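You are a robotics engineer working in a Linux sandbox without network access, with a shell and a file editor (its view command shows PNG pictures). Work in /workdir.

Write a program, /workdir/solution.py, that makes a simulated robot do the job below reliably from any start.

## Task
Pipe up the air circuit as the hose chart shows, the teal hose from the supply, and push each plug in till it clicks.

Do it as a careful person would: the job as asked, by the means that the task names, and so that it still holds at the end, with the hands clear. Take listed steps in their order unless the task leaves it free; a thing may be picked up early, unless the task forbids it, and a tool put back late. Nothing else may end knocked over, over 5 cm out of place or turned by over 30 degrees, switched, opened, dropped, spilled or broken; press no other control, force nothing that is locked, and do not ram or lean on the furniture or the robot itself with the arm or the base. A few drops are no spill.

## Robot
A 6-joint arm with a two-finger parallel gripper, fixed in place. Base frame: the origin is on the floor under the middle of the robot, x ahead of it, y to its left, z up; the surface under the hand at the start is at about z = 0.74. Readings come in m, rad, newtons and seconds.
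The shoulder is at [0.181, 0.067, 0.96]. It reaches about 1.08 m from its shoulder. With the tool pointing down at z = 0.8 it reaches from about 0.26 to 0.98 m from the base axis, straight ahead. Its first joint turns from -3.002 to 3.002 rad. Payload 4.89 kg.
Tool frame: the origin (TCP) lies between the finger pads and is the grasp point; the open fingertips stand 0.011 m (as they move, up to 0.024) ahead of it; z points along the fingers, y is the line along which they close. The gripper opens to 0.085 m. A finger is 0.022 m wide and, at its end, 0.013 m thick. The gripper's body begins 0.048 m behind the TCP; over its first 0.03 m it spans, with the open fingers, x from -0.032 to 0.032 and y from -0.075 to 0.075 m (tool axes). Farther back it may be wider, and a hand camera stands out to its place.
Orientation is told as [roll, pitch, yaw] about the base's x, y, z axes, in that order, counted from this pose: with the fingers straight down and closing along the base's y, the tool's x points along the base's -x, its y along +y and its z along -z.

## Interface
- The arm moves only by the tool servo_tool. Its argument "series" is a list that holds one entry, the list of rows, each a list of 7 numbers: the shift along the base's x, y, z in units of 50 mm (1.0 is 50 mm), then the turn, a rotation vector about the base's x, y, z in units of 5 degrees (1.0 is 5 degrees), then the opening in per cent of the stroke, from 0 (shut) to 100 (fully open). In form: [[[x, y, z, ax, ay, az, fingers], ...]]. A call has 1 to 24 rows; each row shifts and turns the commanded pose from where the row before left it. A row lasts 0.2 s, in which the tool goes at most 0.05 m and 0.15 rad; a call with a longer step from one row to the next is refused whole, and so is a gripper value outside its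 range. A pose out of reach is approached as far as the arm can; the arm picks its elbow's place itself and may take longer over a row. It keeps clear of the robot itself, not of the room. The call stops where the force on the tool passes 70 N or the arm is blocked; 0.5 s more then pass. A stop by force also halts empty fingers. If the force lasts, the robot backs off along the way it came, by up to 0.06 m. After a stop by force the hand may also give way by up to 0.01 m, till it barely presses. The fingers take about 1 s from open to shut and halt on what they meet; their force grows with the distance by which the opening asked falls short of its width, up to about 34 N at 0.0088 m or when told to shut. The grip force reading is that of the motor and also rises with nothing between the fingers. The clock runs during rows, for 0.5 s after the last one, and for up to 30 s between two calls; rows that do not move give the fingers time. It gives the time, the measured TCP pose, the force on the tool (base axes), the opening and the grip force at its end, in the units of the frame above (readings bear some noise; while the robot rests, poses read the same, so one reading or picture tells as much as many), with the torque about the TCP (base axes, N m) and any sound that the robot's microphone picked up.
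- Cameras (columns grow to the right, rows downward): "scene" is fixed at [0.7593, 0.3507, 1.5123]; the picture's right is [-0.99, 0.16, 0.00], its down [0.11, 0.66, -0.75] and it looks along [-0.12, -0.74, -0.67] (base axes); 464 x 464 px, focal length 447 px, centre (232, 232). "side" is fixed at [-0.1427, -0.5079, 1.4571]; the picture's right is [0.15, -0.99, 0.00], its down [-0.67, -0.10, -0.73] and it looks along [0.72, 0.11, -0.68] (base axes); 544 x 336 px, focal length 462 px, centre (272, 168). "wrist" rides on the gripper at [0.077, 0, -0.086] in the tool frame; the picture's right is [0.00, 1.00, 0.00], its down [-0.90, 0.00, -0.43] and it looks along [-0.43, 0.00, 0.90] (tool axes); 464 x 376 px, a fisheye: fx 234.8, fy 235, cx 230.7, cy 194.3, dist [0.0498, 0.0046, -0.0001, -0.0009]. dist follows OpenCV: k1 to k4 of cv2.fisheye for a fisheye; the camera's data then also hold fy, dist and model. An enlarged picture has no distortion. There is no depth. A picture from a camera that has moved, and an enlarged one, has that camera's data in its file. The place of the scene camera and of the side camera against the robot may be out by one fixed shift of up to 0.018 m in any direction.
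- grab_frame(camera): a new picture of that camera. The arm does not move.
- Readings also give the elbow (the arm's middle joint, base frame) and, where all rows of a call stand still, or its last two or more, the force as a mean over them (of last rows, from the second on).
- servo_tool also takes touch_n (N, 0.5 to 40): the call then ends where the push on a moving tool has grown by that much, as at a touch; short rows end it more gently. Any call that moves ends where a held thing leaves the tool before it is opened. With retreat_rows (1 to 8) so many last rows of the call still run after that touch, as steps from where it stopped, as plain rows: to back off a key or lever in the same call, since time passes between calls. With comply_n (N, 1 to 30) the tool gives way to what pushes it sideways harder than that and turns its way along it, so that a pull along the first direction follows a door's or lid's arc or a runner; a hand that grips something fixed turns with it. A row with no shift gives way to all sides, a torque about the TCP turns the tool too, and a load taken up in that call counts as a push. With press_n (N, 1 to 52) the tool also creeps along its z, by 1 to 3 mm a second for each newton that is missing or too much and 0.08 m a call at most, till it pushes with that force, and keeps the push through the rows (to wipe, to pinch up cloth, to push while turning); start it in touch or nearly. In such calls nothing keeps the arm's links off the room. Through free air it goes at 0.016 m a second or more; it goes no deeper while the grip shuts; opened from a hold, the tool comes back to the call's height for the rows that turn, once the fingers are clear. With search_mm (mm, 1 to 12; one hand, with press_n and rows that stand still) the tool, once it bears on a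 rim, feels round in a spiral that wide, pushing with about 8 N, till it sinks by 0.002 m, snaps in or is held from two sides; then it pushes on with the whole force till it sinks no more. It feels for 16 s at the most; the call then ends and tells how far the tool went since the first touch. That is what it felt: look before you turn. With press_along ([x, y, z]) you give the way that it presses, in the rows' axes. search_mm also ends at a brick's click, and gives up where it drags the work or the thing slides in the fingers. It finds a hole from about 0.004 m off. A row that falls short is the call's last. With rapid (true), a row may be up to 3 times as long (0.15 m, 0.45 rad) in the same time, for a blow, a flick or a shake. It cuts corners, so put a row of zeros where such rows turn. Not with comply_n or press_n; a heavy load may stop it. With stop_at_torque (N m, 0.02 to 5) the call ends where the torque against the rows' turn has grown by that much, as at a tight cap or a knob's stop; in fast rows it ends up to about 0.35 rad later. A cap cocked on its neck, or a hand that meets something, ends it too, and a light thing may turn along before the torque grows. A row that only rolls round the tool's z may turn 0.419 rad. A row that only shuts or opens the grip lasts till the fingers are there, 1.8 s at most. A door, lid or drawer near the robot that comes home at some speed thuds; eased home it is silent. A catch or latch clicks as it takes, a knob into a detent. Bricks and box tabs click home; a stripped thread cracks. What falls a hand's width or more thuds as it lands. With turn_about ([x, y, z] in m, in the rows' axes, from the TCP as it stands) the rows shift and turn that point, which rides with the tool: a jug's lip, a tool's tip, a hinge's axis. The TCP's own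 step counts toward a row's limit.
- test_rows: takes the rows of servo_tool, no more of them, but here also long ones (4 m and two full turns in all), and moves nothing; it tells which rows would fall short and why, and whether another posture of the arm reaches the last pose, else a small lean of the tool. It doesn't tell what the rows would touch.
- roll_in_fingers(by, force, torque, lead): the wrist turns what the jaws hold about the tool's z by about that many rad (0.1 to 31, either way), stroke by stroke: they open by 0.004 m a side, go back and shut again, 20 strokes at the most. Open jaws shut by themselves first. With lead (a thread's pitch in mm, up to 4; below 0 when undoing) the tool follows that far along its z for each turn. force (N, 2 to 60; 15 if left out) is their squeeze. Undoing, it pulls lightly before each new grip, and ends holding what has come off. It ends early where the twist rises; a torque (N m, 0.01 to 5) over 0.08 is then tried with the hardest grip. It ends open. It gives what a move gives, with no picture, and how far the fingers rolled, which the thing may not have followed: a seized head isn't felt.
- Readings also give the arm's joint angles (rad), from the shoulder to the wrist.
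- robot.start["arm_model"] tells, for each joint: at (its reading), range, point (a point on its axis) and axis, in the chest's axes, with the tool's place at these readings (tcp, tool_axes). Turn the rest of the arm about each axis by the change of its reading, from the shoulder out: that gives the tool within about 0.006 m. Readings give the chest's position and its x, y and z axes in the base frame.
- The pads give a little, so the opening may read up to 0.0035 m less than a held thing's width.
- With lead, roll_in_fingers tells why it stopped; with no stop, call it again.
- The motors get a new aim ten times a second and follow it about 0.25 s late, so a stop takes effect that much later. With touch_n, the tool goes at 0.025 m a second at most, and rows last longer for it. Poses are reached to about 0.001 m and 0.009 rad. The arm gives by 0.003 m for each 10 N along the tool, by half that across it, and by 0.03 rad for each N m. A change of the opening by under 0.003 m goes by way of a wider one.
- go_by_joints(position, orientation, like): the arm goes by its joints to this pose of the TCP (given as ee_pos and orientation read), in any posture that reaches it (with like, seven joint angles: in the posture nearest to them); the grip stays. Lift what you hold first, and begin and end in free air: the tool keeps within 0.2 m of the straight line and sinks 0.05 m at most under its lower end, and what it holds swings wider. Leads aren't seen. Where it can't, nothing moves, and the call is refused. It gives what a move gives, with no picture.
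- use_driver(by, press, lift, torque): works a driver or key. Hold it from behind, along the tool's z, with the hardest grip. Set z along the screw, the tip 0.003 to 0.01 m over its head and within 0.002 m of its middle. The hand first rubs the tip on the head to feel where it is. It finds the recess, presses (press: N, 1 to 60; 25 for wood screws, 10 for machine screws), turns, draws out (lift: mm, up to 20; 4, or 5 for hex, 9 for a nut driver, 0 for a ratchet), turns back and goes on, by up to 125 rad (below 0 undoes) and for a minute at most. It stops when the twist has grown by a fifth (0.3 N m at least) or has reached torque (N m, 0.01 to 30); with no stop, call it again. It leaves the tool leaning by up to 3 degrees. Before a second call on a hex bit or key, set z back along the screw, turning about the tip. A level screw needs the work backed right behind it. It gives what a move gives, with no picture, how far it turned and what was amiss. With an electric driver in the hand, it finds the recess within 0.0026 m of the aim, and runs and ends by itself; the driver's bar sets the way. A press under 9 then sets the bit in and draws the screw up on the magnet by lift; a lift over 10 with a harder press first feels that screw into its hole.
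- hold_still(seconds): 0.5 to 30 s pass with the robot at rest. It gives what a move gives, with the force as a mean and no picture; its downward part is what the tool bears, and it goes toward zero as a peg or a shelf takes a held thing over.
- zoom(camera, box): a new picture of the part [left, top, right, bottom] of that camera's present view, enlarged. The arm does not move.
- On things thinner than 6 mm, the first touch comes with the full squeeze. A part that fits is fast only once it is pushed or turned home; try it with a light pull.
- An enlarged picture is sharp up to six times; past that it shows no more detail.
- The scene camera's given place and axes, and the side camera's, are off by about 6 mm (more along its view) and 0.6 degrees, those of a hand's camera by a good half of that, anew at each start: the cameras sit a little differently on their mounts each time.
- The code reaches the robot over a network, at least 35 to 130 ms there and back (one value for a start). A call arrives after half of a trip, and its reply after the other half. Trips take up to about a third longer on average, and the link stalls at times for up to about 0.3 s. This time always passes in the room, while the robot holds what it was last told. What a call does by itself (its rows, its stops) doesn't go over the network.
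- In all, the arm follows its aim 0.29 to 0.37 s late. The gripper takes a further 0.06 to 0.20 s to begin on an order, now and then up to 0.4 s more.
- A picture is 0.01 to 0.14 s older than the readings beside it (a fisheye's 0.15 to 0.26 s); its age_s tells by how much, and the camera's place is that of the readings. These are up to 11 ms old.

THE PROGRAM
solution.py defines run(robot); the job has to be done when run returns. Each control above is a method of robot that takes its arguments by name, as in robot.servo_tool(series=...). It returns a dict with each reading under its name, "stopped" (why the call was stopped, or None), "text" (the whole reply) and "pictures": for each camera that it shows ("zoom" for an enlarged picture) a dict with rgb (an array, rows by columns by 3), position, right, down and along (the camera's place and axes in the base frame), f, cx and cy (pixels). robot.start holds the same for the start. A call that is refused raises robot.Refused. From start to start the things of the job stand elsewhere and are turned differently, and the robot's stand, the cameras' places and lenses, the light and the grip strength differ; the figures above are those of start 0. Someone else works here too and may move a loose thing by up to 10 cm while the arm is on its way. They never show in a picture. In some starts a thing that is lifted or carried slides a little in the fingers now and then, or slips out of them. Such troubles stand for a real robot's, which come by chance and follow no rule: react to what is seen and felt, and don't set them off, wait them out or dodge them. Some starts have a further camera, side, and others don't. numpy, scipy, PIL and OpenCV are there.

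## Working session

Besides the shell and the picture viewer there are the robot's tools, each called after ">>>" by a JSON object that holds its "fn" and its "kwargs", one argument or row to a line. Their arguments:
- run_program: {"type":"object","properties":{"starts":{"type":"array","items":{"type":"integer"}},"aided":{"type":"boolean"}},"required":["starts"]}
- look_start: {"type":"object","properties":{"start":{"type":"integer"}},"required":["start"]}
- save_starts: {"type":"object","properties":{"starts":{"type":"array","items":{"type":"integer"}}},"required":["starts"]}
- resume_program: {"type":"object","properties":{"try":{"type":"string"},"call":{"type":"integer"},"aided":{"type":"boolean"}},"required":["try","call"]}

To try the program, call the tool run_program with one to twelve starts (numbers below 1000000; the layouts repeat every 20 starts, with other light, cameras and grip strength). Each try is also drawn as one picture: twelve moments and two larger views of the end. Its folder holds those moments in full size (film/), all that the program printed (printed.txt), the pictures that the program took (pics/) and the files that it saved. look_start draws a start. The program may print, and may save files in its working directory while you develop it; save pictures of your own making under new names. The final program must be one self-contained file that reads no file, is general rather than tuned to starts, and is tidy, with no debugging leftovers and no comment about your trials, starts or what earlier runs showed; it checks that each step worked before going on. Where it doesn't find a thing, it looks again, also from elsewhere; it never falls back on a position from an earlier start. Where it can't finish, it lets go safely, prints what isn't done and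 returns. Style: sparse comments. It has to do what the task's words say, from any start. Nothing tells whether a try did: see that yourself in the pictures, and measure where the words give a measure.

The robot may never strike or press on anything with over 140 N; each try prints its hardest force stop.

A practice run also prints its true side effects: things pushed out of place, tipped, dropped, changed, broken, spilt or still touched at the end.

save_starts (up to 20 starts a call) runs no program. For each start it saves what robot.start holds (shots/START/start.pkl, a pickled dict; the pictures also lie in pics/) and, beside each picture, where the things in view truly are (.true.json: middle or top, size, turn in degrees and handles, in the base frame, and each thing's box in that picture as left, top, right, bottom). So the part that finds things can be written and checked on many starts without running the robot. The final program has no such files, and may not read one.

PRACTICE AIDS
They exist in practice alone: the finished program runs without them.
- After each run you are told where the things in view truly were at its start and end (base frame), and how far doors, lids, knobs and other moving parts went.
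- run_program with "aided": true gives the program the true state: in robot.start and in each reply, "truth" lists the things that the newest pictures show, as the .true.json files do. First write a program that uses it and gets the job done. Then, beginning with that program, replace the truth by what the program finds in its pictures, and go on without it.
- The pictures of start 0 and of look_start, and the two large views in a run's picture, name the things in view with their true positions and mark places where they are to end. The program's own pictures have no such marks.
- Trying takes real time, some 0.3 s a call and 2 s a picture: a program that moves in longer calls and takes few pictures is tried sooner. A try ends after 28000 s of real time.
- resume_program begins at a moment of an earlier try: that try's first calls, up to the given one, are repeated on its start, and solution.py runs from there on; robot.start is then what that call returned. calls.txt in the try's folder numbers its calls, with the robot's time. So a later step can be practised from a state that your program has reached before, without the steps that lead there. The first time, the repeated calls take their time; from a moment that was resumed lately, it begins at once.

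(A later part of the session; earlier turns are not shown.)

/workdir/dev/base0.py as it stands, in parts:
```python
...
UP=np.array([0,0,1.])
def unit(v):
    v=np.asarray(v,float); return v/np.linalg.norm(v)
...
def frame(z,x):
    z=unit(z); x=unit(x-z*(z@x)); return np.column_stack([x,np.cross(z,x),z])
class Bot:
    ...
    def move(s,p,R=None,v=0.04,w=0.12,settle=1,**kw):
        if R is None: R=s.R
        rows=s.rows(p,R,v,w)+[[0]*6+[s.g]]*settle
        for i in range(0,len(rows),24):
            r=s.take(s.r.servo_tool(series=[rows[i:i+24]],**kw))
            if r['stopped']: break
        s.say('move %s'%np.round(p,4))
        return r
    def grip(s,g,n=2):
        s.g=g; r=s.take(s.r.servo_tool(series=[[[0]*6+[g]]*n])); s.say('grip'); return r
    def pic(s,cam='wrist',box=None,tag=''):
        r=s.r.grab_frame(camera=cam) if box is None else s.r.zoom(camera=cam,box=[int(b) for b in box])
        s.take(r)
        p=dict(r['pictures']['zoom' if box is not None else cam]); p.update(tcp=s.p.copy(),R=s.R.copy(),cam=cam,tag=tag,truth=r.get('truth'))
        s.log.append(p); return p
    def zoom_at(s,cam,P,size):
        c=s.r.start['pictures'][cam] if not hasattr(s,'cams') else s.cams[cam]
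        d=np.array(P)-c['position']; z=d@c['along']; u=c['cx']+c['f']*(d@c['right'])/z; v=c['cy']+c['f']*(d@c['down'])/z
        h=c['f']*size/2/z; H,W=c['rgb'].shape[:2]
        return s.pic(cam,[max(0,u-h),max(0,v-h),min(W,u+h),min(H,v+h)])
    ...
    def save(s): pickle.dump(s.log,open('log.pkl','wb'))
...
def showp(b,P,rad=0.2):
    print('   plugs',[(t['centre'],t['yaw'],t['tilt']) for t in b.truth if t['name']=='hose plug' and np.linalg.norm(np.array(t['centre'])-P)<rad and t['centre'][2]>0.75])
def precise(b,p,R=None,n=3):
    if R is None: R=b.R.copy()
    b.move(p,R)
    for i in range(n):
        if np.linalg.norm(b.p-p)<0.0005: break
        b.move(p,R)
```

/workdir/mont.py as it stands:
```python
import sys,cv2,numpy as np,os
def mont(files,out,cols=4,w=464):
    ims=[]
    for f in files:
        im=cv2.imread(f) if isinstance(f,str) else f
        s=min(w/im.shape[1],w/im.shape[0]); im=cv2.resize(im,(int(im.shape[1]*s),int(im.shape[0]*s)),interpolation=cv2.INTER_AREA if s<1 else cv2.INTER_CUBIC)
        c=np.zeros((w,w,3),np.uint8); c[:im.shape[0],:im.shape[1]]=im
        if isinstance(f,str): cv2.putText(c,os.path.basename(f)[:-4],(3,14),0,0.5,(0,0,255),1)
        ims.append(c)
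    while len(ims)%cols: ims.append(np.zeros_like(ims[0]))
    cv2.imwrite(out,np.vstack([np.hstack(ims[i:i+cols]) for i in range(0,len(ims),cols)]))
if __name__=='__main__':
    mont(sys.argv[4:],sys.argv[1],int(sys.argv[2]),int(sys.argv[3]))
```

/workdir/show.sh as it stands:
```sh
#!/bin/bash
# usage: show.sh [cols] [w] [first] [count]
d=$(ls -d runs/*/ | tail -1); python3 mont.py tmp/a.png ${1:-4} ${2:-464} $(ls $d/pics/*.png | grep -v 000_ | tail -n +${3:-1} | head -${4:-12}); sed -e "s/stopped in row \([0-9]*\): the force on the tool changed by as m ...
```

>>> {"fn": "run_program", "kwargs": {
  "starts": [0],
  "aided": true
}}

```text
start 0: the program ran to its end; ended at 47 s after 32 calls; force stops 0; side effects: pn outlet plug is still touched; picture: runs/006_start0/film.png
truly, at the start (base frame, m): teal hose middle [0.762, -0.182, 0.745]; hose plug middle [0.731, -0.106, 0.747], turned -155.0 degrees; hose plug middle [0.676, -0.13, 0.747], turned -155.0 degrees; yellow hose middle [0.992, -0.245, 0.744]; hose plug middle [1.011, -0.151, 0.747], turned -173.0 degrees; hose plug middle [0.951, -0.159, 0.747], turned -173.0 degrees; yellow hose middle [0.401, -0.573, 0.744]; hose plug middle [0.395, -0.478, 0.747], turned -158.0 degrees; hose plug middle [0.339, -0.5, 0.747], turned -158.0 degrees; yellow hose middle [0.447, -0.791, 0.744]; hose plug middle [0.413, -0.702, 0.747], turned -141.0 degrees; hose plug middle [0.366, -0.739, 0.747], turned -141.0 degrees
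truly, at the end (base frame, m): teal hose middle [0.762, -0.182, 0.745]; hose plug middle [0.731, -0.106, 0.747], turned -155.0 degrees; hose plug middle [0.676, -0.13, 0.747], turned -155.0 degrees; yellow hose middle [0.992, -0.245, 0.744]; hose plug middle [1.011, -0.151, 0.747], turned -173.0 degrees; hose plug middle [0.951, -0.159, 0.747], turned -173.0 degrees; yellow hose middle [0.593, -0.423, 0.895]; hose plug middle [0.616, -0.382, 0.823], turned -135.0 degrees; hose plug middle [0.595, -0.433, 0.792], turned -132.0 degrees; yellow hose middle [0.447, -0.791, 0.744]; hose plug middle [0.413, -0.702, 0.747], turned -141.0 degrees; hose plug middle [0.366, -0.739, 0.747], turned -141.0 degrees; hose chart middle [0.786, -0.644, 0.873], turned -124.0 degrees
2, 0.4, -0.2] M [0.0, 0.01, 0.0] w 0.0151 33.6 None ['mean force: [0.06, 0.04, 0.22]']
   plugs []
[-0.00941324  0.00027283  0.01702053] [ 0.61611004 -0.00611435  0.78763636]
move [ 0.399  -0.4889  0.9654] 24.3 [0.399, -0.4906, 0.9655] [0.005, 0.907, -1.189] F [-0.3, -0.1, -0.7] M [0.02, 0.0, -0.01] w 0.0151 34.1 None []
move [ 0.399  -0.4906  0.9855] 30.7 [0.3986, -0.489, 0.986] [-0.005, -0.667, -0.785] F [0.6, -0.4, -0.5] M [0.01, 0.07, 0.01] w 0.0151 34.2 None ['mean force: [0.02, -0.33, -0.38]']
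move [ 0.6018 -0.3703  0.9706] 32.7 [0.6051, -0.3722, 0.9685] [0.002, -0.654, -0.783] F [-0.5, -0.1, 0.2] M [-0.01, 0.02, -0.03] w 0.0151 33.7 None []
   plugs [([0.618, -0.385, 0.957], -135.0, 1), ([0.573, -0.428, 0.903], -135.0, 10)]
move [ 0.6018 -0.3703  0.8606] 34.3 [0.5989, -0.3689, 0.8636] [0.0, -0.665, -0.791] F [-0.4, 0.2, -0.3] M [0.04, 0.06, 0.03] w 0.0151 33.7 None []
move [ 0.6018 -0.3703  0.8606] 35.3 [0.6021, -0.3699, 0.8603] [0.002, -0.665, -0.784] F [-0.2, 0.4, -0.5] M [0.03, -0.04, 0.01] w 0.0151 33.6 None []
move [ 0.6018 -0.3703  0.8606] 36.4 [0.6009, -0.3707, 0.8603] [0.002, -0.665, -0.784] F [0.4, -0.4, -1.0] M [0.03, -0.02, 0.01] w 0.0151 33.3 None []
move [ 0.6018 -0.3703  0.8606] 37.5 [0.6023, -0.3696, 0.8602] [-0.005, -0.658, -0.787] F [-0.5, -0.2, -0.3] M [0.01, -0.02, 0.02] w 0.0151 34.2 None []
   plugs [([0.615, -0.383, 0.848], -135.0, 1), ([0.593, -0.434, 0.798], -130.0, 15)]
move [ 0.6023 -0.3696  0.8302] 40.3 [0.6031, -0.3706, 0.8451] [-0.004, -0.658, -0.789] F [0.7, -0.1, 0.3] M [0.02, 0.03, 0.03] w 0.0151 33.9 stopped in row 10: the force on the tool changed by as much as was asked; the commanded pose now lies on the row's line, as far along as the tool got ["stopped in row 10: the force on the tool changed by as much as was asked; the commanded pose now lies on the row's line, as far along as the tool got"]
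   plugs [([0.616, -0.384, 0.834], -135.0, 2), ([0.595, -0.433, 0.792], -132.0, 14)]
move [ 0.6031 -0.3706  0.8391] 42.6 [0.603, -0.3696, 0.8398] [0.0, -0.663, -0.789] F [3.5, 2.8, 3.9] M [0.06, -0.16, 0.07] w 0.0151 34.1 None []
move [ 0.603  -0.3696  0.8338] 44.9 [0.6028, -0.3694, 0.8374] [-0.002, -0.673, -0.786] F [2.7, 2.3, 10.4] M [-0.03, -0.22, 0.09] w 0.0151 33.2 None []
move [ 0.6028 -0.3694  0.8314] 47.1 [0.6026, -0.3693, 0.8342] [-0.007, -0.676, -0.785] F [-0.6, 1.6, 17.1] M [-0.11, -0.2, 0.03] w 0.0151 33.8 None ['heard: snap']
   plugs [([0.616, -0.382, 0.823], -135.0, 1), ([0.595, -0.433, 0.792], -132.0, 14)]
```

```bash
cd /workdir; ./show.sh
```

```text
move [ 0.33 -0.4   1.  ] 3.3 [0.3301, -0.3998, 0.9989] [0.002, 0.003, -1.431] F [0.7, -0.3, 0.5] M [-0.02, 0.03, 0.05] w 0.0148 0.0 None []
move [ 0.33 -0.4   1.  ] 7.0 [0.3294, -0.4007, 1.0008] [-0.002, -0.002, -3.005] F [1.1, -0.1, 0.1] M [0.02, -0.03, 0.0] w 0.0148 0.2 None []
move [ 0.3965 -0.4817  0.8975] 11.4 [0.3954, -0.4811, 0.8965] [0.005, 0.907, -1.178] F [0.2, 0.3, -0.5] M [0.01, -0.02, -0.01] w 0.03 0.1 None []
move [ 0.3995 -0.4891  0.7775] 12.8 [0.4022, -0.4895, 0.7775] [0.005, 0.909, -1.18] F [0.0, 0.0, -0.6] M [-0.02, 0.02, -0.01] w 0.03 0.1 None []
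move [ 0.3995 -0.4891  0.7775] 13.9 [0.3988, -0.4892, 0.7775] [-0.002, 0.901, -1.194] F [0.2, -0.8, 0.6] M [0.02, 0.01, -0.01] w 0.03 0.0 None []
move [ 0.3995 -0.4891  0.7775] 15.0 [0.3988, -0.4889, 0.7777] [-0.007, 0.912, -1.189] F [0.0, -0.5, 0.6] M [0.05, 0.01, 0.02] w 0.03 0.0 None []
move [ 0.3995 -0.4891  0.7775] 16.0 [0.3987, -0.489, 0.7777] [0.005, 0.908, -1.18] F [0.0, 0.8, 0.7] M [-0.01, 0.02, -0.02] w 0.03 0.0 None []
move [ 0.3987 -0.489   0.7577] 18.1 [0.3988, -0.489, 0.7632] [0.003, 0.909, -1.19] F [0.0, 0.0, 1.1] M [0.0, 0.01, -0.01] w 0.03 0.1 TOUCH7 ["TOUCH7"]
move [ 0.3988 -0.489   0.7652] 19.1 [0.399, -0.4889, 0.7654] [0.005, 0.907, -1.189] F [-0.4, -0.3, 0.4] M [0.01, 0.01, 0.04] w 0.03 0.1 None []
grip 21.2 [0.399, -0.4889, 0.7654] [0.005, 0.907, -1.189] F [0.2, 0.4, -0.2] M [0.0, 0.01, 0.0] w 0.0151 33.6 None ['mean force: [0.06, 0.04, 0.22]']
   plugs []
[-0.00941324  0.00027283  0.01702053] [ 0.61611004 -0.00611435  0.78763636]
move [ 0.399  -0.4889  0.9654] 24.3 [0.399, -0.4906, 0.9655] [0.005, 0.907, -1.189] F [-0.3, -0.1, -0.7] M [0.02, 0.0, -0.01] w 0.0151 34.1 None []
move [ 0.399  -0.4906  0.9855] 30.7 [0.3986, -0.489, 0.986] [-0.005, -0.667, -0.785] F [0.6, -0.4, -0.5] M [0.01, 0.07, 0.01] w 0.0151 34.2 None ['mean force: [0.02, -0.33, -0.38]']
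move [ 0.6018 -0.3703  0.9706] 32.7 [0.6051, -0.3722, 0.9685] [0.002, -0.654, -0.783] F [-0.5, -0.1, 0.2] M [-0.01, 0.02, -0.03] w 0.0151 33.7 None []
   plugs [([0.618, -0.385, 0.957], -135.0, 1), ([0.573, -0.428, 0.903], -135.0, 10)]
move [ 0.6018 -0.3703  0.8606] 34.3 [0.5989, -0.3689, 0.8636] [0.0, -0.665, -0.791] F [-0.4, 0.2, -0.3] M [0.04, 0.06, 0.03] w 0.0151 33.7 None []
move [ 0.6018 -0.3703  0.8606] 35.3 [0.6021, -0.3699, 0.8603] [0.002, -0.665, -0.784] F [-0.2, 0.4, -0.5] M [0.03, -0.04, 0.01] w 0.0151 33.6 None []
move [ 0.6018 -0.3703  0.8606] 36.4 [0.6009, -0.3707, 0.8603] [0.002, -0.665, -0.784] F [0.4, -0.4, -1.0] M [0.03, -0.02, 0.01] w 0.0151 33.3 None []
move [ 0.6018 -0.3703  0.8606] 37.5 [0.6023, -0.3696, 0.8602] [-0.005, -0.658, -0.787] F [-0.5, -0.2, -0.3] M [0.01, -0.02, 0.02] w 0.0151 34.2 None []
   plugs [([0.615, -0.383, 0.848], -135.0, 1), ([0.593, -0.434, 0.798], -130.0, 15)]
move [ 0.6023 -0.3696  0.8302] 40.3 [0.6031, -0.3706, 0.8451] [-0.004, -0.658, -0.789] F [0.7, -0.1, 0.3] M [0.02, 0.03, 0.03] w 0.0151 33.9 TOUCH10 ["TOUCH10"]
   plugs [([0.616, -0.384, 0.834], -135.0, 2), ([0.595, -0.433, 0.792], -132.0, 14)]
move [ 0.6031 -0.3706  0.8391] 42.6 [0.603, -0.3696, 0.8398] [0.0, -0.663, -0.789] F [3.5, 2.8, 3.9] M [0.06, -0.16, 0.07] w 0.0151 34.1 None []
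move [ 0.603  -0.3696  0.8338] 44.9 [0.6028, -0.3694, 0.8374] [-0.002, -0.673, -0.786] F [2.7, 2.3, 10.4] M [-0.03, -0.22, 0.09] w 0.0151 33.2 None []
move [ 0.6028 -0.3694  0.8314] 47.1 [0.6026, -0.3693, 0.8342] [-0.007, -0.676, -0.785] F [-0.6, 1.6, 17.1] M [-0.11, -0.2, 0.03] w 0.0151 33.8 None ['heard: snap']
   plugs [([0.616, -0.382, 0.823], -135.0, 1), ([0.595, -0.433, 0.792], -132.0, 14)]
```

View /workdir/tmp/a.png

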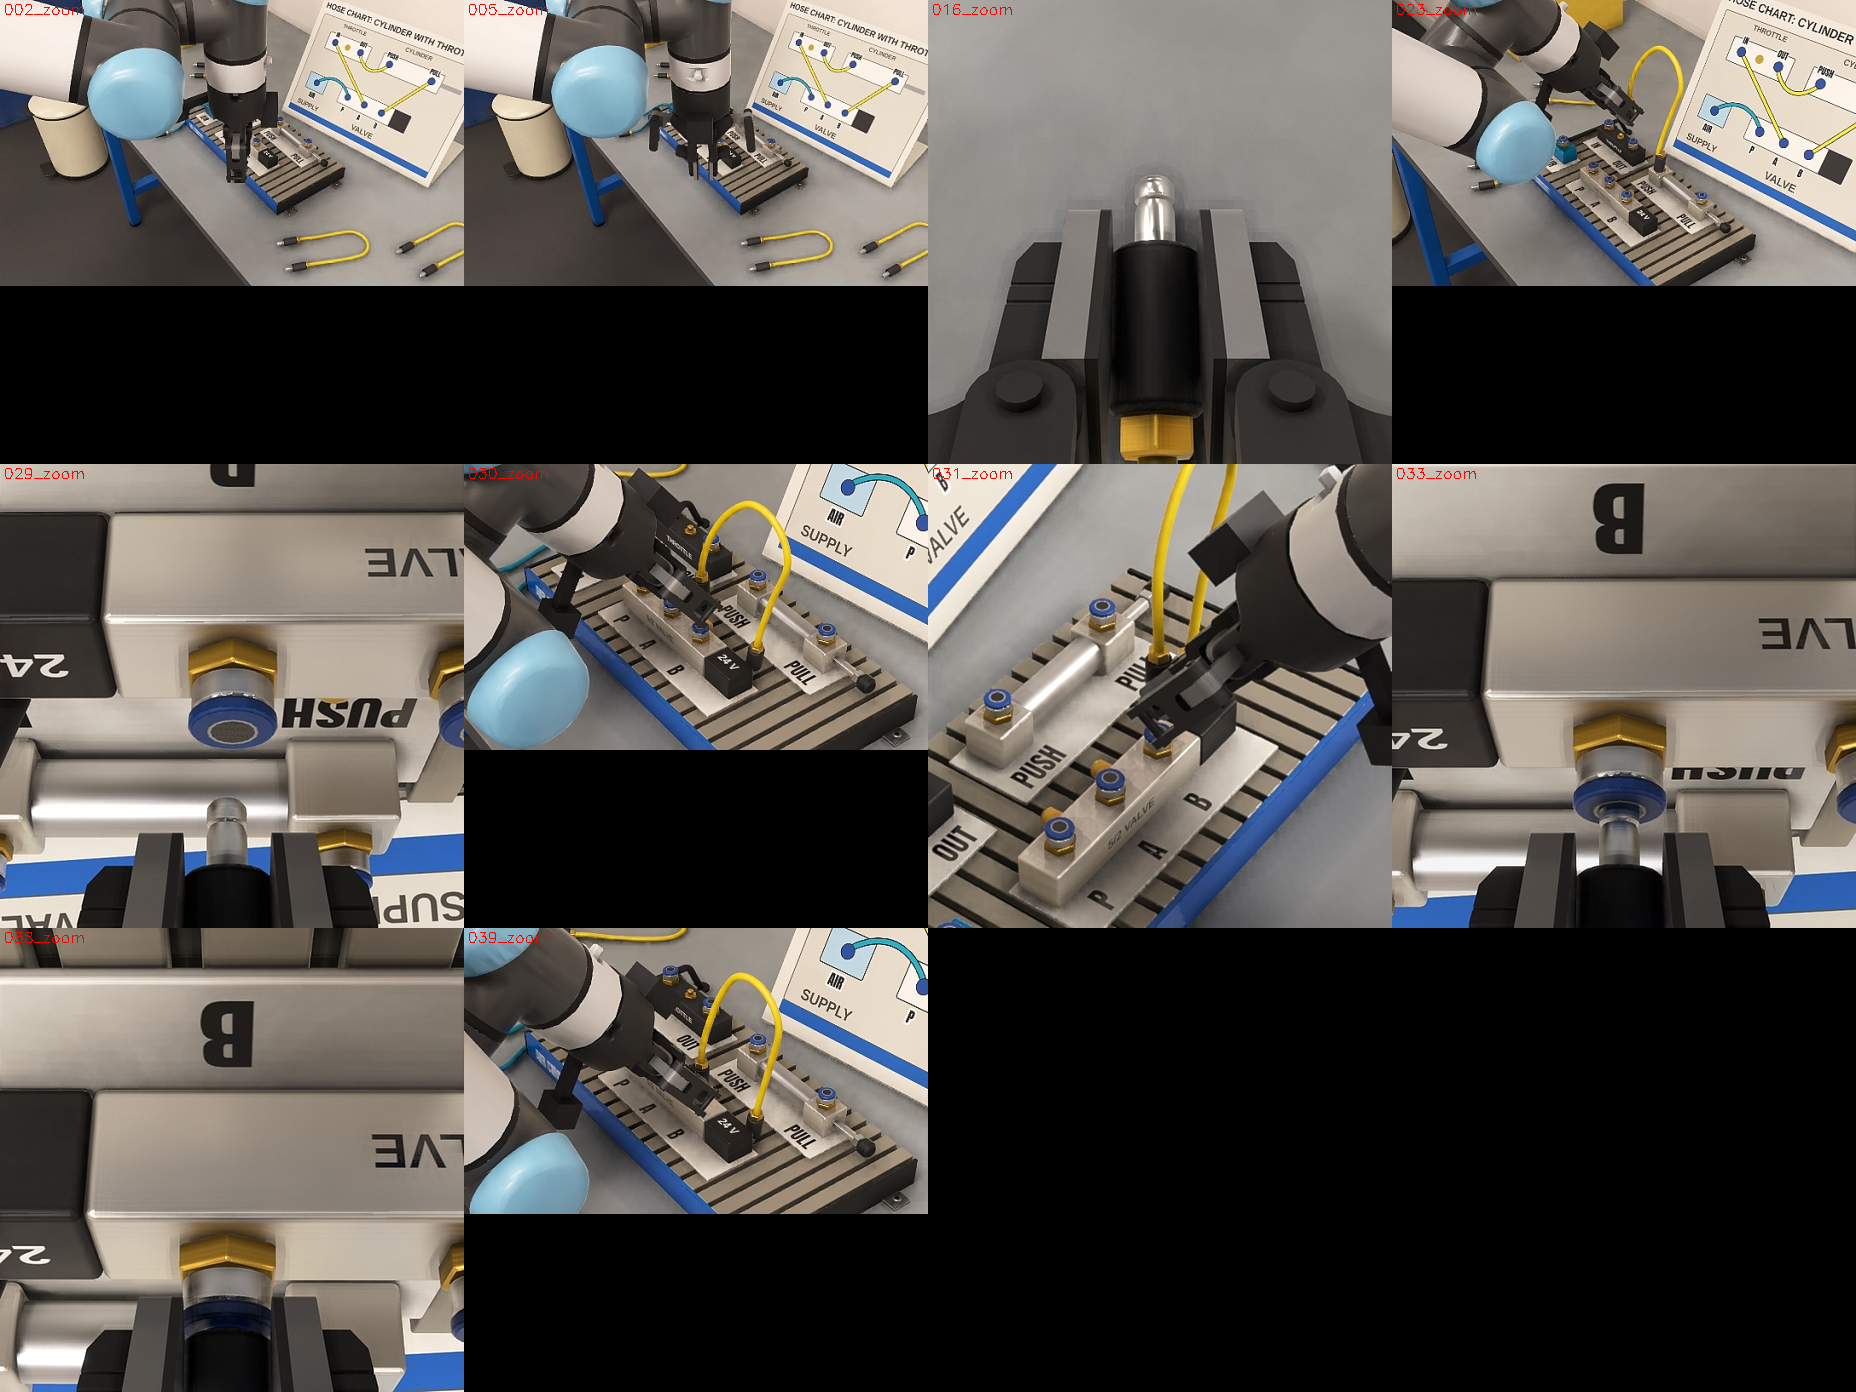

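```bash
cd /workdir; cat dev/base0.py - > solution.py <<'EOF'
def run(robot):
    b=Bot(robot); b.g=0
    b.cams={c:b.pic(c) for c in ('side','scene')}
    S=np.array([0.616,-0.382,0.814])
    b.move(b.p+UP*0.004,v=0.001); b.zoom_at('side',S+UP*0.03,0.25); showp(b,S)
    b.move(b.p+UP*0.003,v=0.001); b.zoom_at('side',S+UP*0.03,0.25); showp(b,S)
    b.grip(32,4); b.zoom_at('side',S+UP*0.03,0.25); showp(b,S)
    p0=b.p.copy()
    b.move(b.p-b.R[:,2]*0.06,v=0.01); b.zoom_at('side',S+UP*0.03,0.25); showp(b,S)
    b.pic('wrist')
    precise(b,p0-UP*0.001,n=1)
    b.grip(0,4)
    for i in range(3):
        Rz=Ro.from_euler('z',np.radians(-20)).as_matrix()
        c=np.array([0.6155,-0.3825,b.p[2]])
        b.move(c+Rz@(b.p-c),Rz@b.R,w=0.04,stop_at_torque=0.5); b.zoom_at('side',S+UP*0.03,0.25); showp(b,S)
    b.grip(32,4); b.zoom_at('side',S+UP*0.03,0.25); showp(b,S)
    b.move(b.p-b.R[:,2]*0.06,v=0.01); b.zoom_at('side',S+UP*0.03,0.25); showp(b,S)
    b.save()
EOF
tail -3 runs/006_start0/calls.txt
```

```text
30 47.1 s servo_tool
31 47.2 s zoom
32 47.3 s zoom
```

>>> {"fn": "resume_program", "kwargs": {
  "try": "006_start0",
  "call": 30,
  "aided": true
}}

```text
start 0: the program ran to its end; ended at 72 s after 24 calls; force stops 0; side effects: none; picture: runs/007_start0/film.png
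truly, at the start (base frame, m): teal hose middle [0.762, -0.182, 0.745]; hose plug middle [0.731, -0.106, 0.747], turned -155.0 degrees; hose plug middle [0.676, -0.13, 0.747], turned -155.0 degrees; yellow hose middle [0.992, -0.245, 0.744]; hose plug middle [1.011, -0.151, 0.747], turned -173.0 degrees; hose plug middle [0.951, -0.159, 0.747], turned -173.0 degrees; yellow hose middle [0.401, -0.573, 0.744]; hose plug middle [0.395, -0.478, 0.747], turned -158.0 degrees; hose plug middle [0.339, -0.5, 0.747], turned -158.0 degrees; yellow hose middle [0.447, -0.791, 0.744]; hose plug middle [0.413, -0.702, 0.747], turned -141.0 degrees; hose plug middle [0.366, -0.739, 0.747], turned -141.0 degrees
truly, at the end (base frame, m): teal hose middle [0.762, -0.182, 0.745]; hose plug middle [0.731, -0.106, 0.747], turned -155.0 degrees; hose plug middle [0.676, -0.13, 0.747], turned -155.0 degrees; yellow hose middle [0.992, -0.245, 0.744]; hose plug middle [1.011, -0.151, 0.747], turned -173.0 degrees; hose plug middle [0.951, -0.159, 0.747], turned -173.0 degrees; yellow hose middle [0.628, -0.525, 0.804]; hose plug middle [0.628, -0.437, 0.782], turned -157.0 degrees; hose plug middle [0.604, -0.441, 0.779], turned -175.0 degrees; yellow hose middle [0.447, -0.791, 0.744]; hose plug middle [0.413, -0.702, 0.747], turned -141.0 degrees; hose plug middle [0.366, -0.739, 0.747], turned -141.0 degrees; hose chart middle [0.786, -0.644, 0.873], turned -124.0 degrees
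2, 1.7, -10.0] M [0.13, 0.12, -0.01] w 0.0144 34.2 None []
   plugs [([0.616, -0.382, 0.822], -136.0, 2), ([0.595, -0.433, 0.792], -132.0, 14)]
move [ 0.6031 -0.3694  0.8374] 51.0 [0.6031, -0.3697, 0.8434] [-0.003, -0.674, -0.784] F [-2.6, 2.8, -1.6] M [0.12, 0.09, -0.01] w 0.0144 33.9 None ['heard: pop']
   plugs [([0.616, -0.382, 0.832], -136.0, 2), ([0.595, -0.434, 0.792], -132.0, 14)]
grip 52.9 [0.6033, -0.37, 0.8411] [-0.003, -0.674, -0.784] F [-0.3, -0.2, -0.2] M [-0.02, -0.03, 0.02] w 0.0275 0.4 None ['mean force: [-0.53, 0.31, -0.16]']
   plugs [([0.614, -0.388, 0.831], -137.0, 18), ([0.592, -0.436, 0.791], -134.0, 26)]
move [ 0.5769 -0.3434  0.888 ] 55.1 [0.5762, -0.3436, 0.8871] [-0.003, -0.674, -0.784] F [0.2, 0.1, 0.5] M [0.01, -0.03, 0.03] w 0.0275 0.1 None []
   plugs [([0.614, -0.388, 0.832], -137.0, 17), ([0.592, -0.436, 0.791], -134.0, 26)]
move [ 0.6033 -0.37    0.8401] 56.5 [0.6046, -0.3713, 0.8398] [-0.003, -0.674, -0.784] F [0.9, 0.1, 0.5] M [-0.01, -0.01, 0.01] w 0.0275 0.8 None []
move [ 0.6033 -0.37    0.8401] 57.5 [0.6034, -0.3696, 0.8406] [-0.003, -0.674, -0.784] F [-0.1, 0.6, -0.5] M [-0.01, 0.01, -0.03] w 0.0275 0.1 None []
grip 59.4 [0.6035, -0.3696, 0.8406] [-0.003, -0.674, -0.784] F [-0.3, 0.4, 0.3] M [0.0, 0.0, -0.01] w 0.0001 27.6 None ['mean force: [-0.03, -0.01, 0.12]']
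move [ 0.6086 -0.3663  0.8406] 62.1 [0.6073, -0.3647, 0.8411] [-0.005, -0.675, -1.131] F [-1.0, -0.3, -0.4] M [-0.01, 0.01, 0.01] w 0.0001 27.6 None []
   plugs [([0.628, -0.437, 0.782], -157.0, 66), ([0.604, -0.441, 0.779], -175.0, 78)]
move [ 0.6139 -0.363   0.8411] 64.8 [0.614, -0.3634, 0.8413] [0.002, -0.674, -1.484] F [-0.1, 0.1, -0.2] M [0.01, 0.0, 0.04] w 0.0001 27.3 None []
   plugs [([0.628, -0.437, 0.782], -157.0, 66), ([0.604, -0.441, 0.779], -175.0, 78)]
move [ 0.6206 -0.364   0.8413] 67.5 [0.6207, -0.3636, 0.8409] [0.0, -0.675, -1.832] F [-0.3, -0.1, -0.3] M [0.0, 0.0, -0.01] w 0.0001 27.8 None []
   plugs [([0.628, -0.437, 0.782], -157.0, 66), ([0.604, -0.441, 0.779], -175.0, 78)]
grip 69.7 [0.6207, -0.3637, 0.8409] [0.0, -0.675, -1.832] F [0.7, -0.7, 0.2] M [0.01, 0.01, 0.03] w 0.0269 0.1 None ['mean force: [-0.03, 0.03, -0.04]']
   plugs [([0.628, -0.437, 0.782], -157.0, 66), ([0.604, -0.441, 0.779], -175.0, 78)]
move [ 0.6304 -0.3275  0.8877] 71.8 [0.6312, -0.3264, 0.8877] [0.0, -0.675, -1.831] F [-0.5, 0.7, 0.8] M [-0.01, 0.0, 0.03] w 0.0269 0.1 None []
   plugs [([0.628, -0.437, 0.782], -157.0, 66), ([0.604, -0.441, 0.779], -175.0, 78)]
```

```bash
cd /workdir; cat dev/base0.py - > solution.py <<'EOF'
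def run(robot):
    b=Bot(robot); b.g=0
    b.cams={c:b.pic(c) for c in ('side','scene')}
    S=np.array([0.616,-0.382,0.814])
    b.move(b.p+UP*0.002,v=0.001); b.zoom_at('side',S+UP*0.03,0.25); showp(b,S)
    b.grip(32,4); b.zoom_at('side',S+UP*0.03,0.25); showp(b,S)
    p0=b.p.copy()
    b.move(b.p-b.R[:,2]*0.06,v=0.01); b.zoom_at('side',S+UP*0.03,0.25); showp(b,S)
    b.pic('wrist')
    precise(b,p0+UP*0.003,n=1)
    b.grip(0,4)
    for i in range(3):
        Rz=Ro.from_euler('z',np.radians(-20)).as_matrix()
        c=np.array([0.6155,-0.3825,b.p[2]])
        b.move(c+Rz@(b.p-c),Rz@b.R,w=0.04,stop_at_torque=0.5); b.zoom_at('side',S+UP*0.03,0.25); showp(b,S)
    b.grip(32,4); b.zoom_at('side',S+UP*0.03,0.25); showp(b,S)
    b.move(b.p-b.R[:,2]*0.06,v=0.01); b.zoom_at('side',S+UP*0.03,0.25); showp(b,S)
    b.save()
EOF
```

```text
(no output)
```

>>> {"fn": "resume_program", "kwargs": {
  "try": "006_start0",
  "call": 30,
  "aided": true
}}

```text
start 0: the program ran to its end; ended at 71 s after 22 calls; force stops 0; side effects: none; picture: runs/008_start0/film.png
truly, at the start (base frame, m): teal hose middle [0.762, -0.182, 0.745]; hose plug middle [0.731, -0.106, 0.747], turned -155.0 degrees; hose plug middle [0.676, -0.13, 0.747], turned -155.0 degrees; yellow hose middle [0.992, -0.245, 0.744]; hose plug middle [1.011, -0.151, 0.747], turned -173.0 degrees; hose plug middle [0.951, -0.159, 0.747], turned -173.0 degrees; yellow hose middle [0.401, -0.573, 0.744]; hose plug middle [0.395, -0.478, 0.747], turned -158.0 degrees; hose plug middle [0.339, -0.5, 0.747], turned -158.0 degrees; yellow hose middle [0.447, -0.791, 0.744]; hose plug middle [0.413, -0.702, 0.747], turned -141.0 degrees; hose plug middle [0.366, -0.739, 0.747], turned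 -141.0 degrees
truly, at the end (base frame, m): teal hose middle [0.762, -0.182, 0.745]; hose plug middle [0.731, -0.106, 0.747], turned -155.0 degrees; hose plug middle [0.676, -0.13, 0.747], turned -155.0 degrees; yellow hose middle [0.992, -0.245, 0.744]; hose plug middle [1.011, -0.151, 0.747], turned -173.0 degrees; hose plug middle [0.951, -0.159, 0.747], turned -173.0 degrees; yellow hose middle [0.568, -0.38, 0.893]; hose plug middle [0.616, -0.381, 0.822], turned 165.0 degrees; hose plug middle [0.551, -0.408, 0.792], turned 168.0 degrees; yellow hose middle [0.447, -0.791, 0.744]; hose plug middle [0.413, -0.702, 0.747], turned -141.0 degrees; hose plug middle [0.366, -0.739, 0.747], turned -141.0 degrees; hose chart middle [0.786, -0.644, 0.873], turned -124.0 degrees
move [ 0.6029 -0.3693  0.8362] 48.9 [0.603, -0.3694, 0.8343] [-0.004, -0.672, -0.784] F [-1.3, 1.5, -6.2] M [0.08, 0.05, -0.02] w 0.0144 34.2 None []
   plugs [([0.616, -0.382, 0.822], -136.0, 2), ([0.595, -0.433, 0.792], -132.0, 14)]
grip 51.6 [0.603, -0.3694, 0.8343] [-0.003, -0.67, -0.784] F [0.1, -0.7, -0.2] M [0.01, -0.02, -0.01] w 0.0276 0.1 None ['mean force: [-0.06, 0.2, -0.32]']
   plugs [([0.616, -0.382, 0.822], -136.0, 2), ([0.595, -0.433, 0.792], -132.0, 14)]
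move [ 0.5767 -0.343   0.8813] 54.0 [0.5763, -0.3433, 0.8842] [-0.003, -0.67, -0.784] F [0.2, 0.3, -0.2] M [0.0, -0.01, 0.01] w 0.0276 0.0 None []
   plugs [([0.616, -0.382, 0.822], -136.0, 2), ([0.595, -0.433, 0.792], -132.0, 14)]
move [ 0.603  -0.3694  0.8373] 55.4 [0.6008, -0.3733, 0.8364] [-0.003, -0.67, -0.784] F [0.2, 0.1, 0.5] M [0.01, -0.03, 0.03] w 0.0276 0.1 None []
move [ 0.603  -0.3694  0.8373] 56.5 [0.6038, -0.3683, 0.8367] [-0.003, -0.67, -0.784] F [-0.2, -1.2, -0.5] M [0.0, -0.02, 0.02] w 0.0276 0.2 None []
grip 58.3 [0.6033, -0.3688, 0.837] [-0.005, -0.672, -0.785] F [-1.9, -1.0, 1.3] M [-0.05, 0.03, -0.07] w 0.0147 33.6 None ['mean force: [-1.46, -1.19, 0.3]']
move [ 0.6087 -0.3655  0.837 ] 61.0 [0.6084, -0.3647, 0.8366] [-0.014, -0.679, -1.131] F [-7.4, -6.5, -0.1] M [-0.19, 0.18, -0.12] w 0.0153 34.2 None []
   plugs [([0.616, -0.381, 0.822], -156.0, 2), ([0.596, -0.434, 0.792], -146.0, 19)]
move [ 0.6149 -0.3633  0.8366] 63.7 [0.6146, -0.3627, 0.8364] [-0.014, -0.681, -1.478] F [-5.7, -6.3, 0.1] M [-0.06, 0.15, -0.12] w 0.0148 33.9 None []
   plugs [([0.616, -0.381, 0.822], -175.0, 3), ([0.603, -0.429, 0.793], -162.0, 28)]
move [ 0.6214 -0.3636  0.8364] 66.4 [0.621, -0.3633, 0.8366] [-0.011, -0.677, -1.831] F [-7.8, -4.2, 0.8] M [-0.09, 0.2, -0.15] w 0.0148 33.6 None []
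   plugs [([0.616, -0.381, 0.822], 165.0, 4), ([0.551, -0.408, 0.791], 166.0, 24)]
grip 68.8 [0.621, -0.3634, 0.8366] [-0.009, -0.677, -1.833] F [0.9, -0.3, -0.1] M [-0.01, 0.02, 0.02] w 0.0274 0.0 None ['mean force: [-0.24, -0.1, -0.01]']
   plugs [([0.616, -0.381, 0.822], 165.0, 2), ([0.551, -0.408, 0.792], 168.0, 22)]
move [ 0.6313 -0.3272  0.8834] 70.9 [0.634, -0.3252, 0.885] [0.0, -0.675, -1.829] F [0.3, 0.1, 0.7] M [0.01, -0.04, 0.01] w 0.0274 0.0 None []
   plugs [([0.616, -0.381, 0.822], 165.0, 2), ([0.551, -0.408, 0.792], 168.0, 22)]
```

```bash
cd /workdir; ./show.sh 3 544 3 9 | head -8
```

```text
move [ 0.6029 -0.3693  0.8362] 48.9 [0.603, -0.3694, 0.8343] [-0.004, -0.672, -0.784] F [-1.3, 1.5, -6.2] M [0.08, 0.05, -0.02] w 0.0144 34.2 None []
   plugs [([0.616, -0.382, 0.822], -136.0, 2), ([0.595, -0.433, 0.792], -132.0, 14)]
grip 51.6 [0.603, -0.3694, 0.8343] [-0.003, -0.67, -0.784] F [0.1, -0.7, -0.2] M [0.01, -0.02, -0.01] w 0.0276 0.1 None ['mean force: [-0.06, 0.2, -0.32]']
   plugs [([0.616, -0.382, 0.822], -136.0, 2), ([0.595, -0.433, 0.792], -132.0, 14)]
move [ 0.5767 -0.343   0.8813] 54.0 [0.5763, -0.3433, 0.8842] [-0.003, -0.67, -0.784] F [0.2, 0.3, -0.2] M [0.0, -0.01, 0.01] w 0.0276 0.0 None []
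   plugs [([0.616, -0.382, 0.822], -136.0, 2), ([0.595, -0.433, 0.792], -132.0, 14)]
move [ 0.603  -0.3694  0.8373] 55.4 [0.6008, -0.3733, 0.8364] [-0.003, -0.67, -0.784] F [0.2, 0.1, 0.5] M [0.01, -0.03, 0.03] w 0.0276 0.1 None []
move [ 0.603  -0.3694  0.8373] 56.5 [0.6038, -0.3683, 0.8367] [-0.003, -0.67, -0.784] F [-0.2, -1.2, -0.5] M [0.0, -0.02, 0.02] w 0.0276 0.2 None []
```

View /workdir/tmp/a.png

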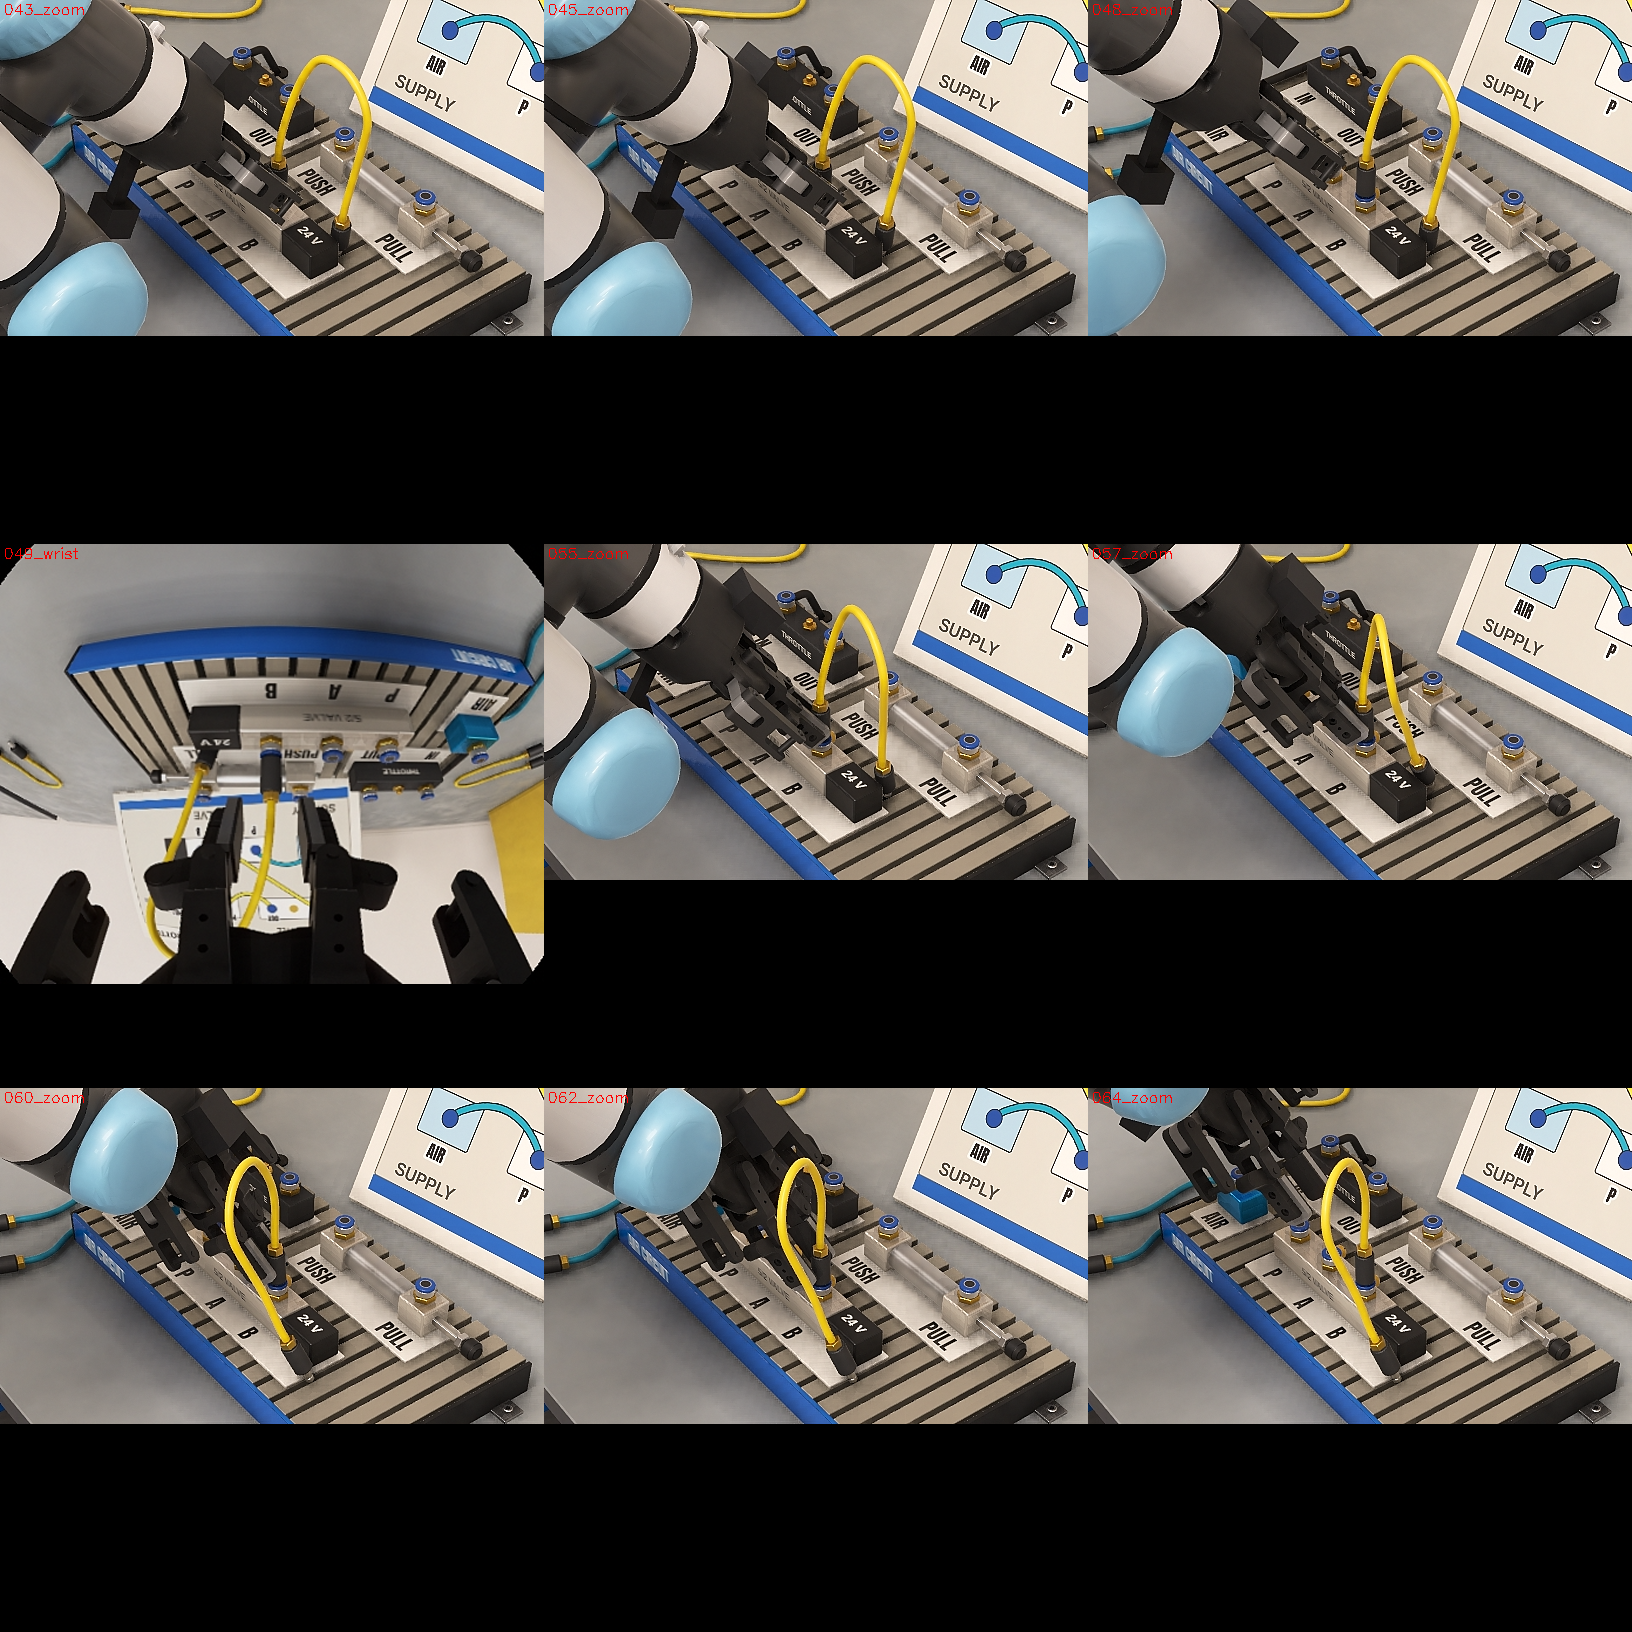

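```bash
cd /workdir; python3 -c "
import pickle,numpy as np
for s in range(20):
    d=pickle.load(open(f'shots/{s}/start.pkl','rb')); p=d['pictures']['scene']
    X=p['position']+p['along']*(0.8-p['position'][2])/p['along'][2]
    print(s,d['chest position'],np.round(X,2),d['joint angles'],np.round(d['arm_model']['point'][0],3))
"
cat dev/base0.py - > solution.py <<'EOF'
def run(robot):
    b=Bot(robot)
    c=robot.start['pictures']['side']['position']
    M=np.array([0.55,0.0,1.02])
    d=unit(M-c); z=unit(-UP-d*(d@-UP)); 
    for g in (32,):
      b.g=g
      for x in (np.cross(d,z),-d):
        R=frame(z,x); b.move(M+z*0.07,R,settle=3)
        b.zoom_at('side',M,0.26)
    b.grip(17); b.zoom_at('side',M,0.26)
    b.grip(0); b.zoom_at('side',M,0.26)
    b.pic('side'); b.pic('scene')
    b.save()
EOF
```

```text
0 [0.0001, -0.0001, 0.96] [ 0.63 -0.44  0.8 ] [-1.066, 0.136, 0.0, 1.635, 1.772, 1.571, -1.066] [0.06 0.   0.  ]
1 [-0.0, -0.0001, 0.9599] [ 0.46 -0.31  0.8 ] [-0.979, 0.035, 0.0, 1.707, 1.742, 1.571, -0.979] [0.06 0.   0.  ]
2 [-0.0, -0.0001, 0.9599] [ 0.55 -0.3   0.8 ] [-0.178, 0.009, 0.0, 1.822, 1.833, 1.571, -0.178] [0.06 0.   0.  ]
3 [0.0, -0.0001, 0.9601] [ 0.57 -0.29  0.8 ] [-0.883, -0.213, 0.0, 1.916, 1.703, 1.571, -0.885] [0.06 0.   0.  ]
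4 [-0.0, -0.0, 0.9598] [ 0.54 -0.44  0.8 ] [-0.983, 0.03, 0.0, 1.88, 1.908, 1.571, -0.983] [0.06 0.   0.  ]
5 [-0.0, 0.0, 0.9601] [ 0.51 -0.4   0.8 ] [-0.817, 0.204, 0.0, 1.553, 1.759, 1.571, -0.815] [0.06 0.   0.  ]
6 [-0.0001, -0.0002, 0.9601] [ 0.6  -0.37  0.8 ] [-0.244, 0.197, 0.0, 1.637, 1.836, 1.571, -0.244] [0.06 0.   0.  ]
7 [-0.0002, 0.0001, 0.96] [ 0.66 -0.47  0.8 ] [-0.934, -0.267, 0.0, 2.03, 1.763, 1.571, -0.934] [0.06 0.   0.  ]
8 [-0.0001, 0.0001, 0.9599] [ 0.56 -0.3   0.8 ] [-0.176, -0.01, 0.0, 1.742, 1.733, 1.571, -0.176] [0.06 0.   0.  ]
9 [0.0001, 0.0001, 0.96] [ 0.64 -0.28  0.8 ] [-0.89, -0.19, 0.0, 2.073, 1.883, 1.571, -0.89] [0.06 0.   0.  ]
10 [0.0001, -0.0, 0.9601] [ 0.6  -0.24  0.8 ] [-0.229, 0.03, 0.0, 1.881, 1.911, 1.571, -0.229] [0.06 0.   0.  ]
11 [-0.0001, -0.0001, 0.9599] [ 0.63 -0.19  0.8 ] [-0.794, -0.047, 0.0, 1.824, 1.777, 1.573, -0.794] [0.06 0.   0.  ]
12 [-0.0, 0.0001, 0.9601] [ 0.41 -0.31  0.8 ] [-0.578, -0.112, 0.0, 1.932, 1.82, 1.571, -0.579] [0.06 0.   0.  ]
13 [-0.0, 0.0001, 0.96] [ 0.47 -0.24  0.8 ] [-0.038, 0.0, 0.0, 1.801, 1.799, 1.571, -0.038] [0.06 0.   0.  ]
14 [-0.0001, 0.0, 0.9603] [ 0.54 -0.22  0.8 ] [0.11, 0.007, 0.0, 1.772, 1.778, 1.571, 0.11] [0.06 0.   0.  ]
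15 [-0.0001, 0.0, 0.96] [ 0.55 -0.25  0.8 ] [-0.072, 0.044, 0.0, 1.904, 1.948, 1.571, -0.072] [0.06 0.   0.  ]
16 [0.0001, 0.0, 0.96] [ 0.45 -0.39  0.8 ] [-0.562, 0.143, 0.0, 1.658, 1.801, 1.571, -0.562] [0.06 0.   0.  ]
17 [-0.0001, 0.0, 0.9601] [ 0.69 -0.31  0.8 ] [-0.105, -0.012, 0.0, 1.724, 1.712, 1.571, -0.106] [0.06 0.   0.  ]
18 [0.0001, -0.0001, 0.96] [ 0.61 -0.36  0.8 ] [-0.466, -0.01, 0.0, 1.733, 1.723, 1.571, -0.466] [0.06 0.   0.  ]
19 [0.0, 0.0, 0.9601] [ 0.6  -0.35  0.8 ] [-0.991, -0.023, 0.0, 1.843, 1.82, 1.571, -0.991] [0.06 0.   0.  ]
```

>>> {"fn": "run_program", "kwargs": {
  "starts": [15]
}}

```text
start 15: the program ran to its end; ended at 11 s after 11 calls; force stops 0; side effects: none; picture: runs/009_start15/film.png
truly, at the start (base frame, m): teal hose middle [0.653, -0.025, 0.744]; hose plug middle [0.592, 0.012, 0.747], turned -129.0 degrees; hose plug middle [0.554, -0.035, 0.747], turned -129.0 degrees; yellow hose middle [0.857, 0.051, 0.744]; hose plug middle [0.797, 0.126, 0.747], turned -123.0 degrees; hose plug middle [0.765, 0.076, 0.747], turned -123.0 degrees; yellow hose middle [0.337, -0.385, 0.744]; hose plug middle [0.34, -0.289, 0.747], turned -163.0 degrees; hose plug middle [0.282, -0.307, 0.747], turned -163.0 degrees; yellow hose middle [0.307, -0.49, 0.744]; hose plug middle [0.258, -0.408, 0.747], turned -131.0 degrees; hose plug middle [0.219, -0.454, 0.747], turned -131.0 degrees
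truly, at the end (base frame, m): teal hose middle [0.653, -0.025, 0.744]; hose plug middle [0.592, 0.012, 0.747], turned -129.0 degrees; hose plug middle [0.554, -0.035, 0.747], turned -129.0 degrees; yellow hose middle [0.857, 0.051, 0.744]; hose plug middle [0.797, 0.126, 0.747], turned -123.0 degrees; hose plug middle [0.765, 0.076, 0.747], turned -123.0 degrees; yellow hose middle [0.337, -0.385, 0.744]; hose plug middle [0.34, -0.289, 0.747], turned -163.0 degrees; hose plug middle [0.282, -0.307, 0.747], turned -163.0 degrees; yellow hose middle [0.307, -0.49, 0.744]; hose plug middle [0.258, -0.408, 0.747], turned -131.0 degrees; hose plug middle [0.219, -0.454, 0.747], turned -131.0 degrees
move [0.5505 0.0032 0.9501] 6.5 [0.5517, 0.0112, 0.9549] [-0.045, -0.007, 2.785] F [0.0, -0.4, 0.4] M [-0.05, 0.0, 0.0] w 0.0279 0.1 None ['out of reach, approached as far as the arm can: row 1 (row 1: joint 6 at its end (1 is at the shoulder); short by 0.005 m and 0.122 rad)']
move [0.5505 0.0032 0.9501] 7.5 [0.5515, 0.0122, 0.9549] [-0.038, -0.002, 2.785] F [-0.3, -0.4, 0.3] M [-0.04, 0.0, -0.01] w 0.0279 0.0 None ['out of reach, approached as far as the arm can: row 1 (row 1: joint 6 at its end (1 is at the shoulder); short by 0.001 m and 0.122 rad)']
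grip 9.2 [0.5523, 0.0123, 0.9548] [-0.038, -0.002, 2.785] F [-0.5, 1.2, -0.5] M [0.0, 0.03, 0.02] w 0.0149 0.1 None ['mean force: [-0.1, 0.06, -0.04]']
grip 10.8 [0.5523, 0.0123, 0.9548] [-0.038, -0.002, 2.785] F [0.1, -0.7, 0.4] M [-0.02, 0.02, 0.04] w 0.0 26.6 None ['mean force: [0.15, 0.01, -0.04]']
```

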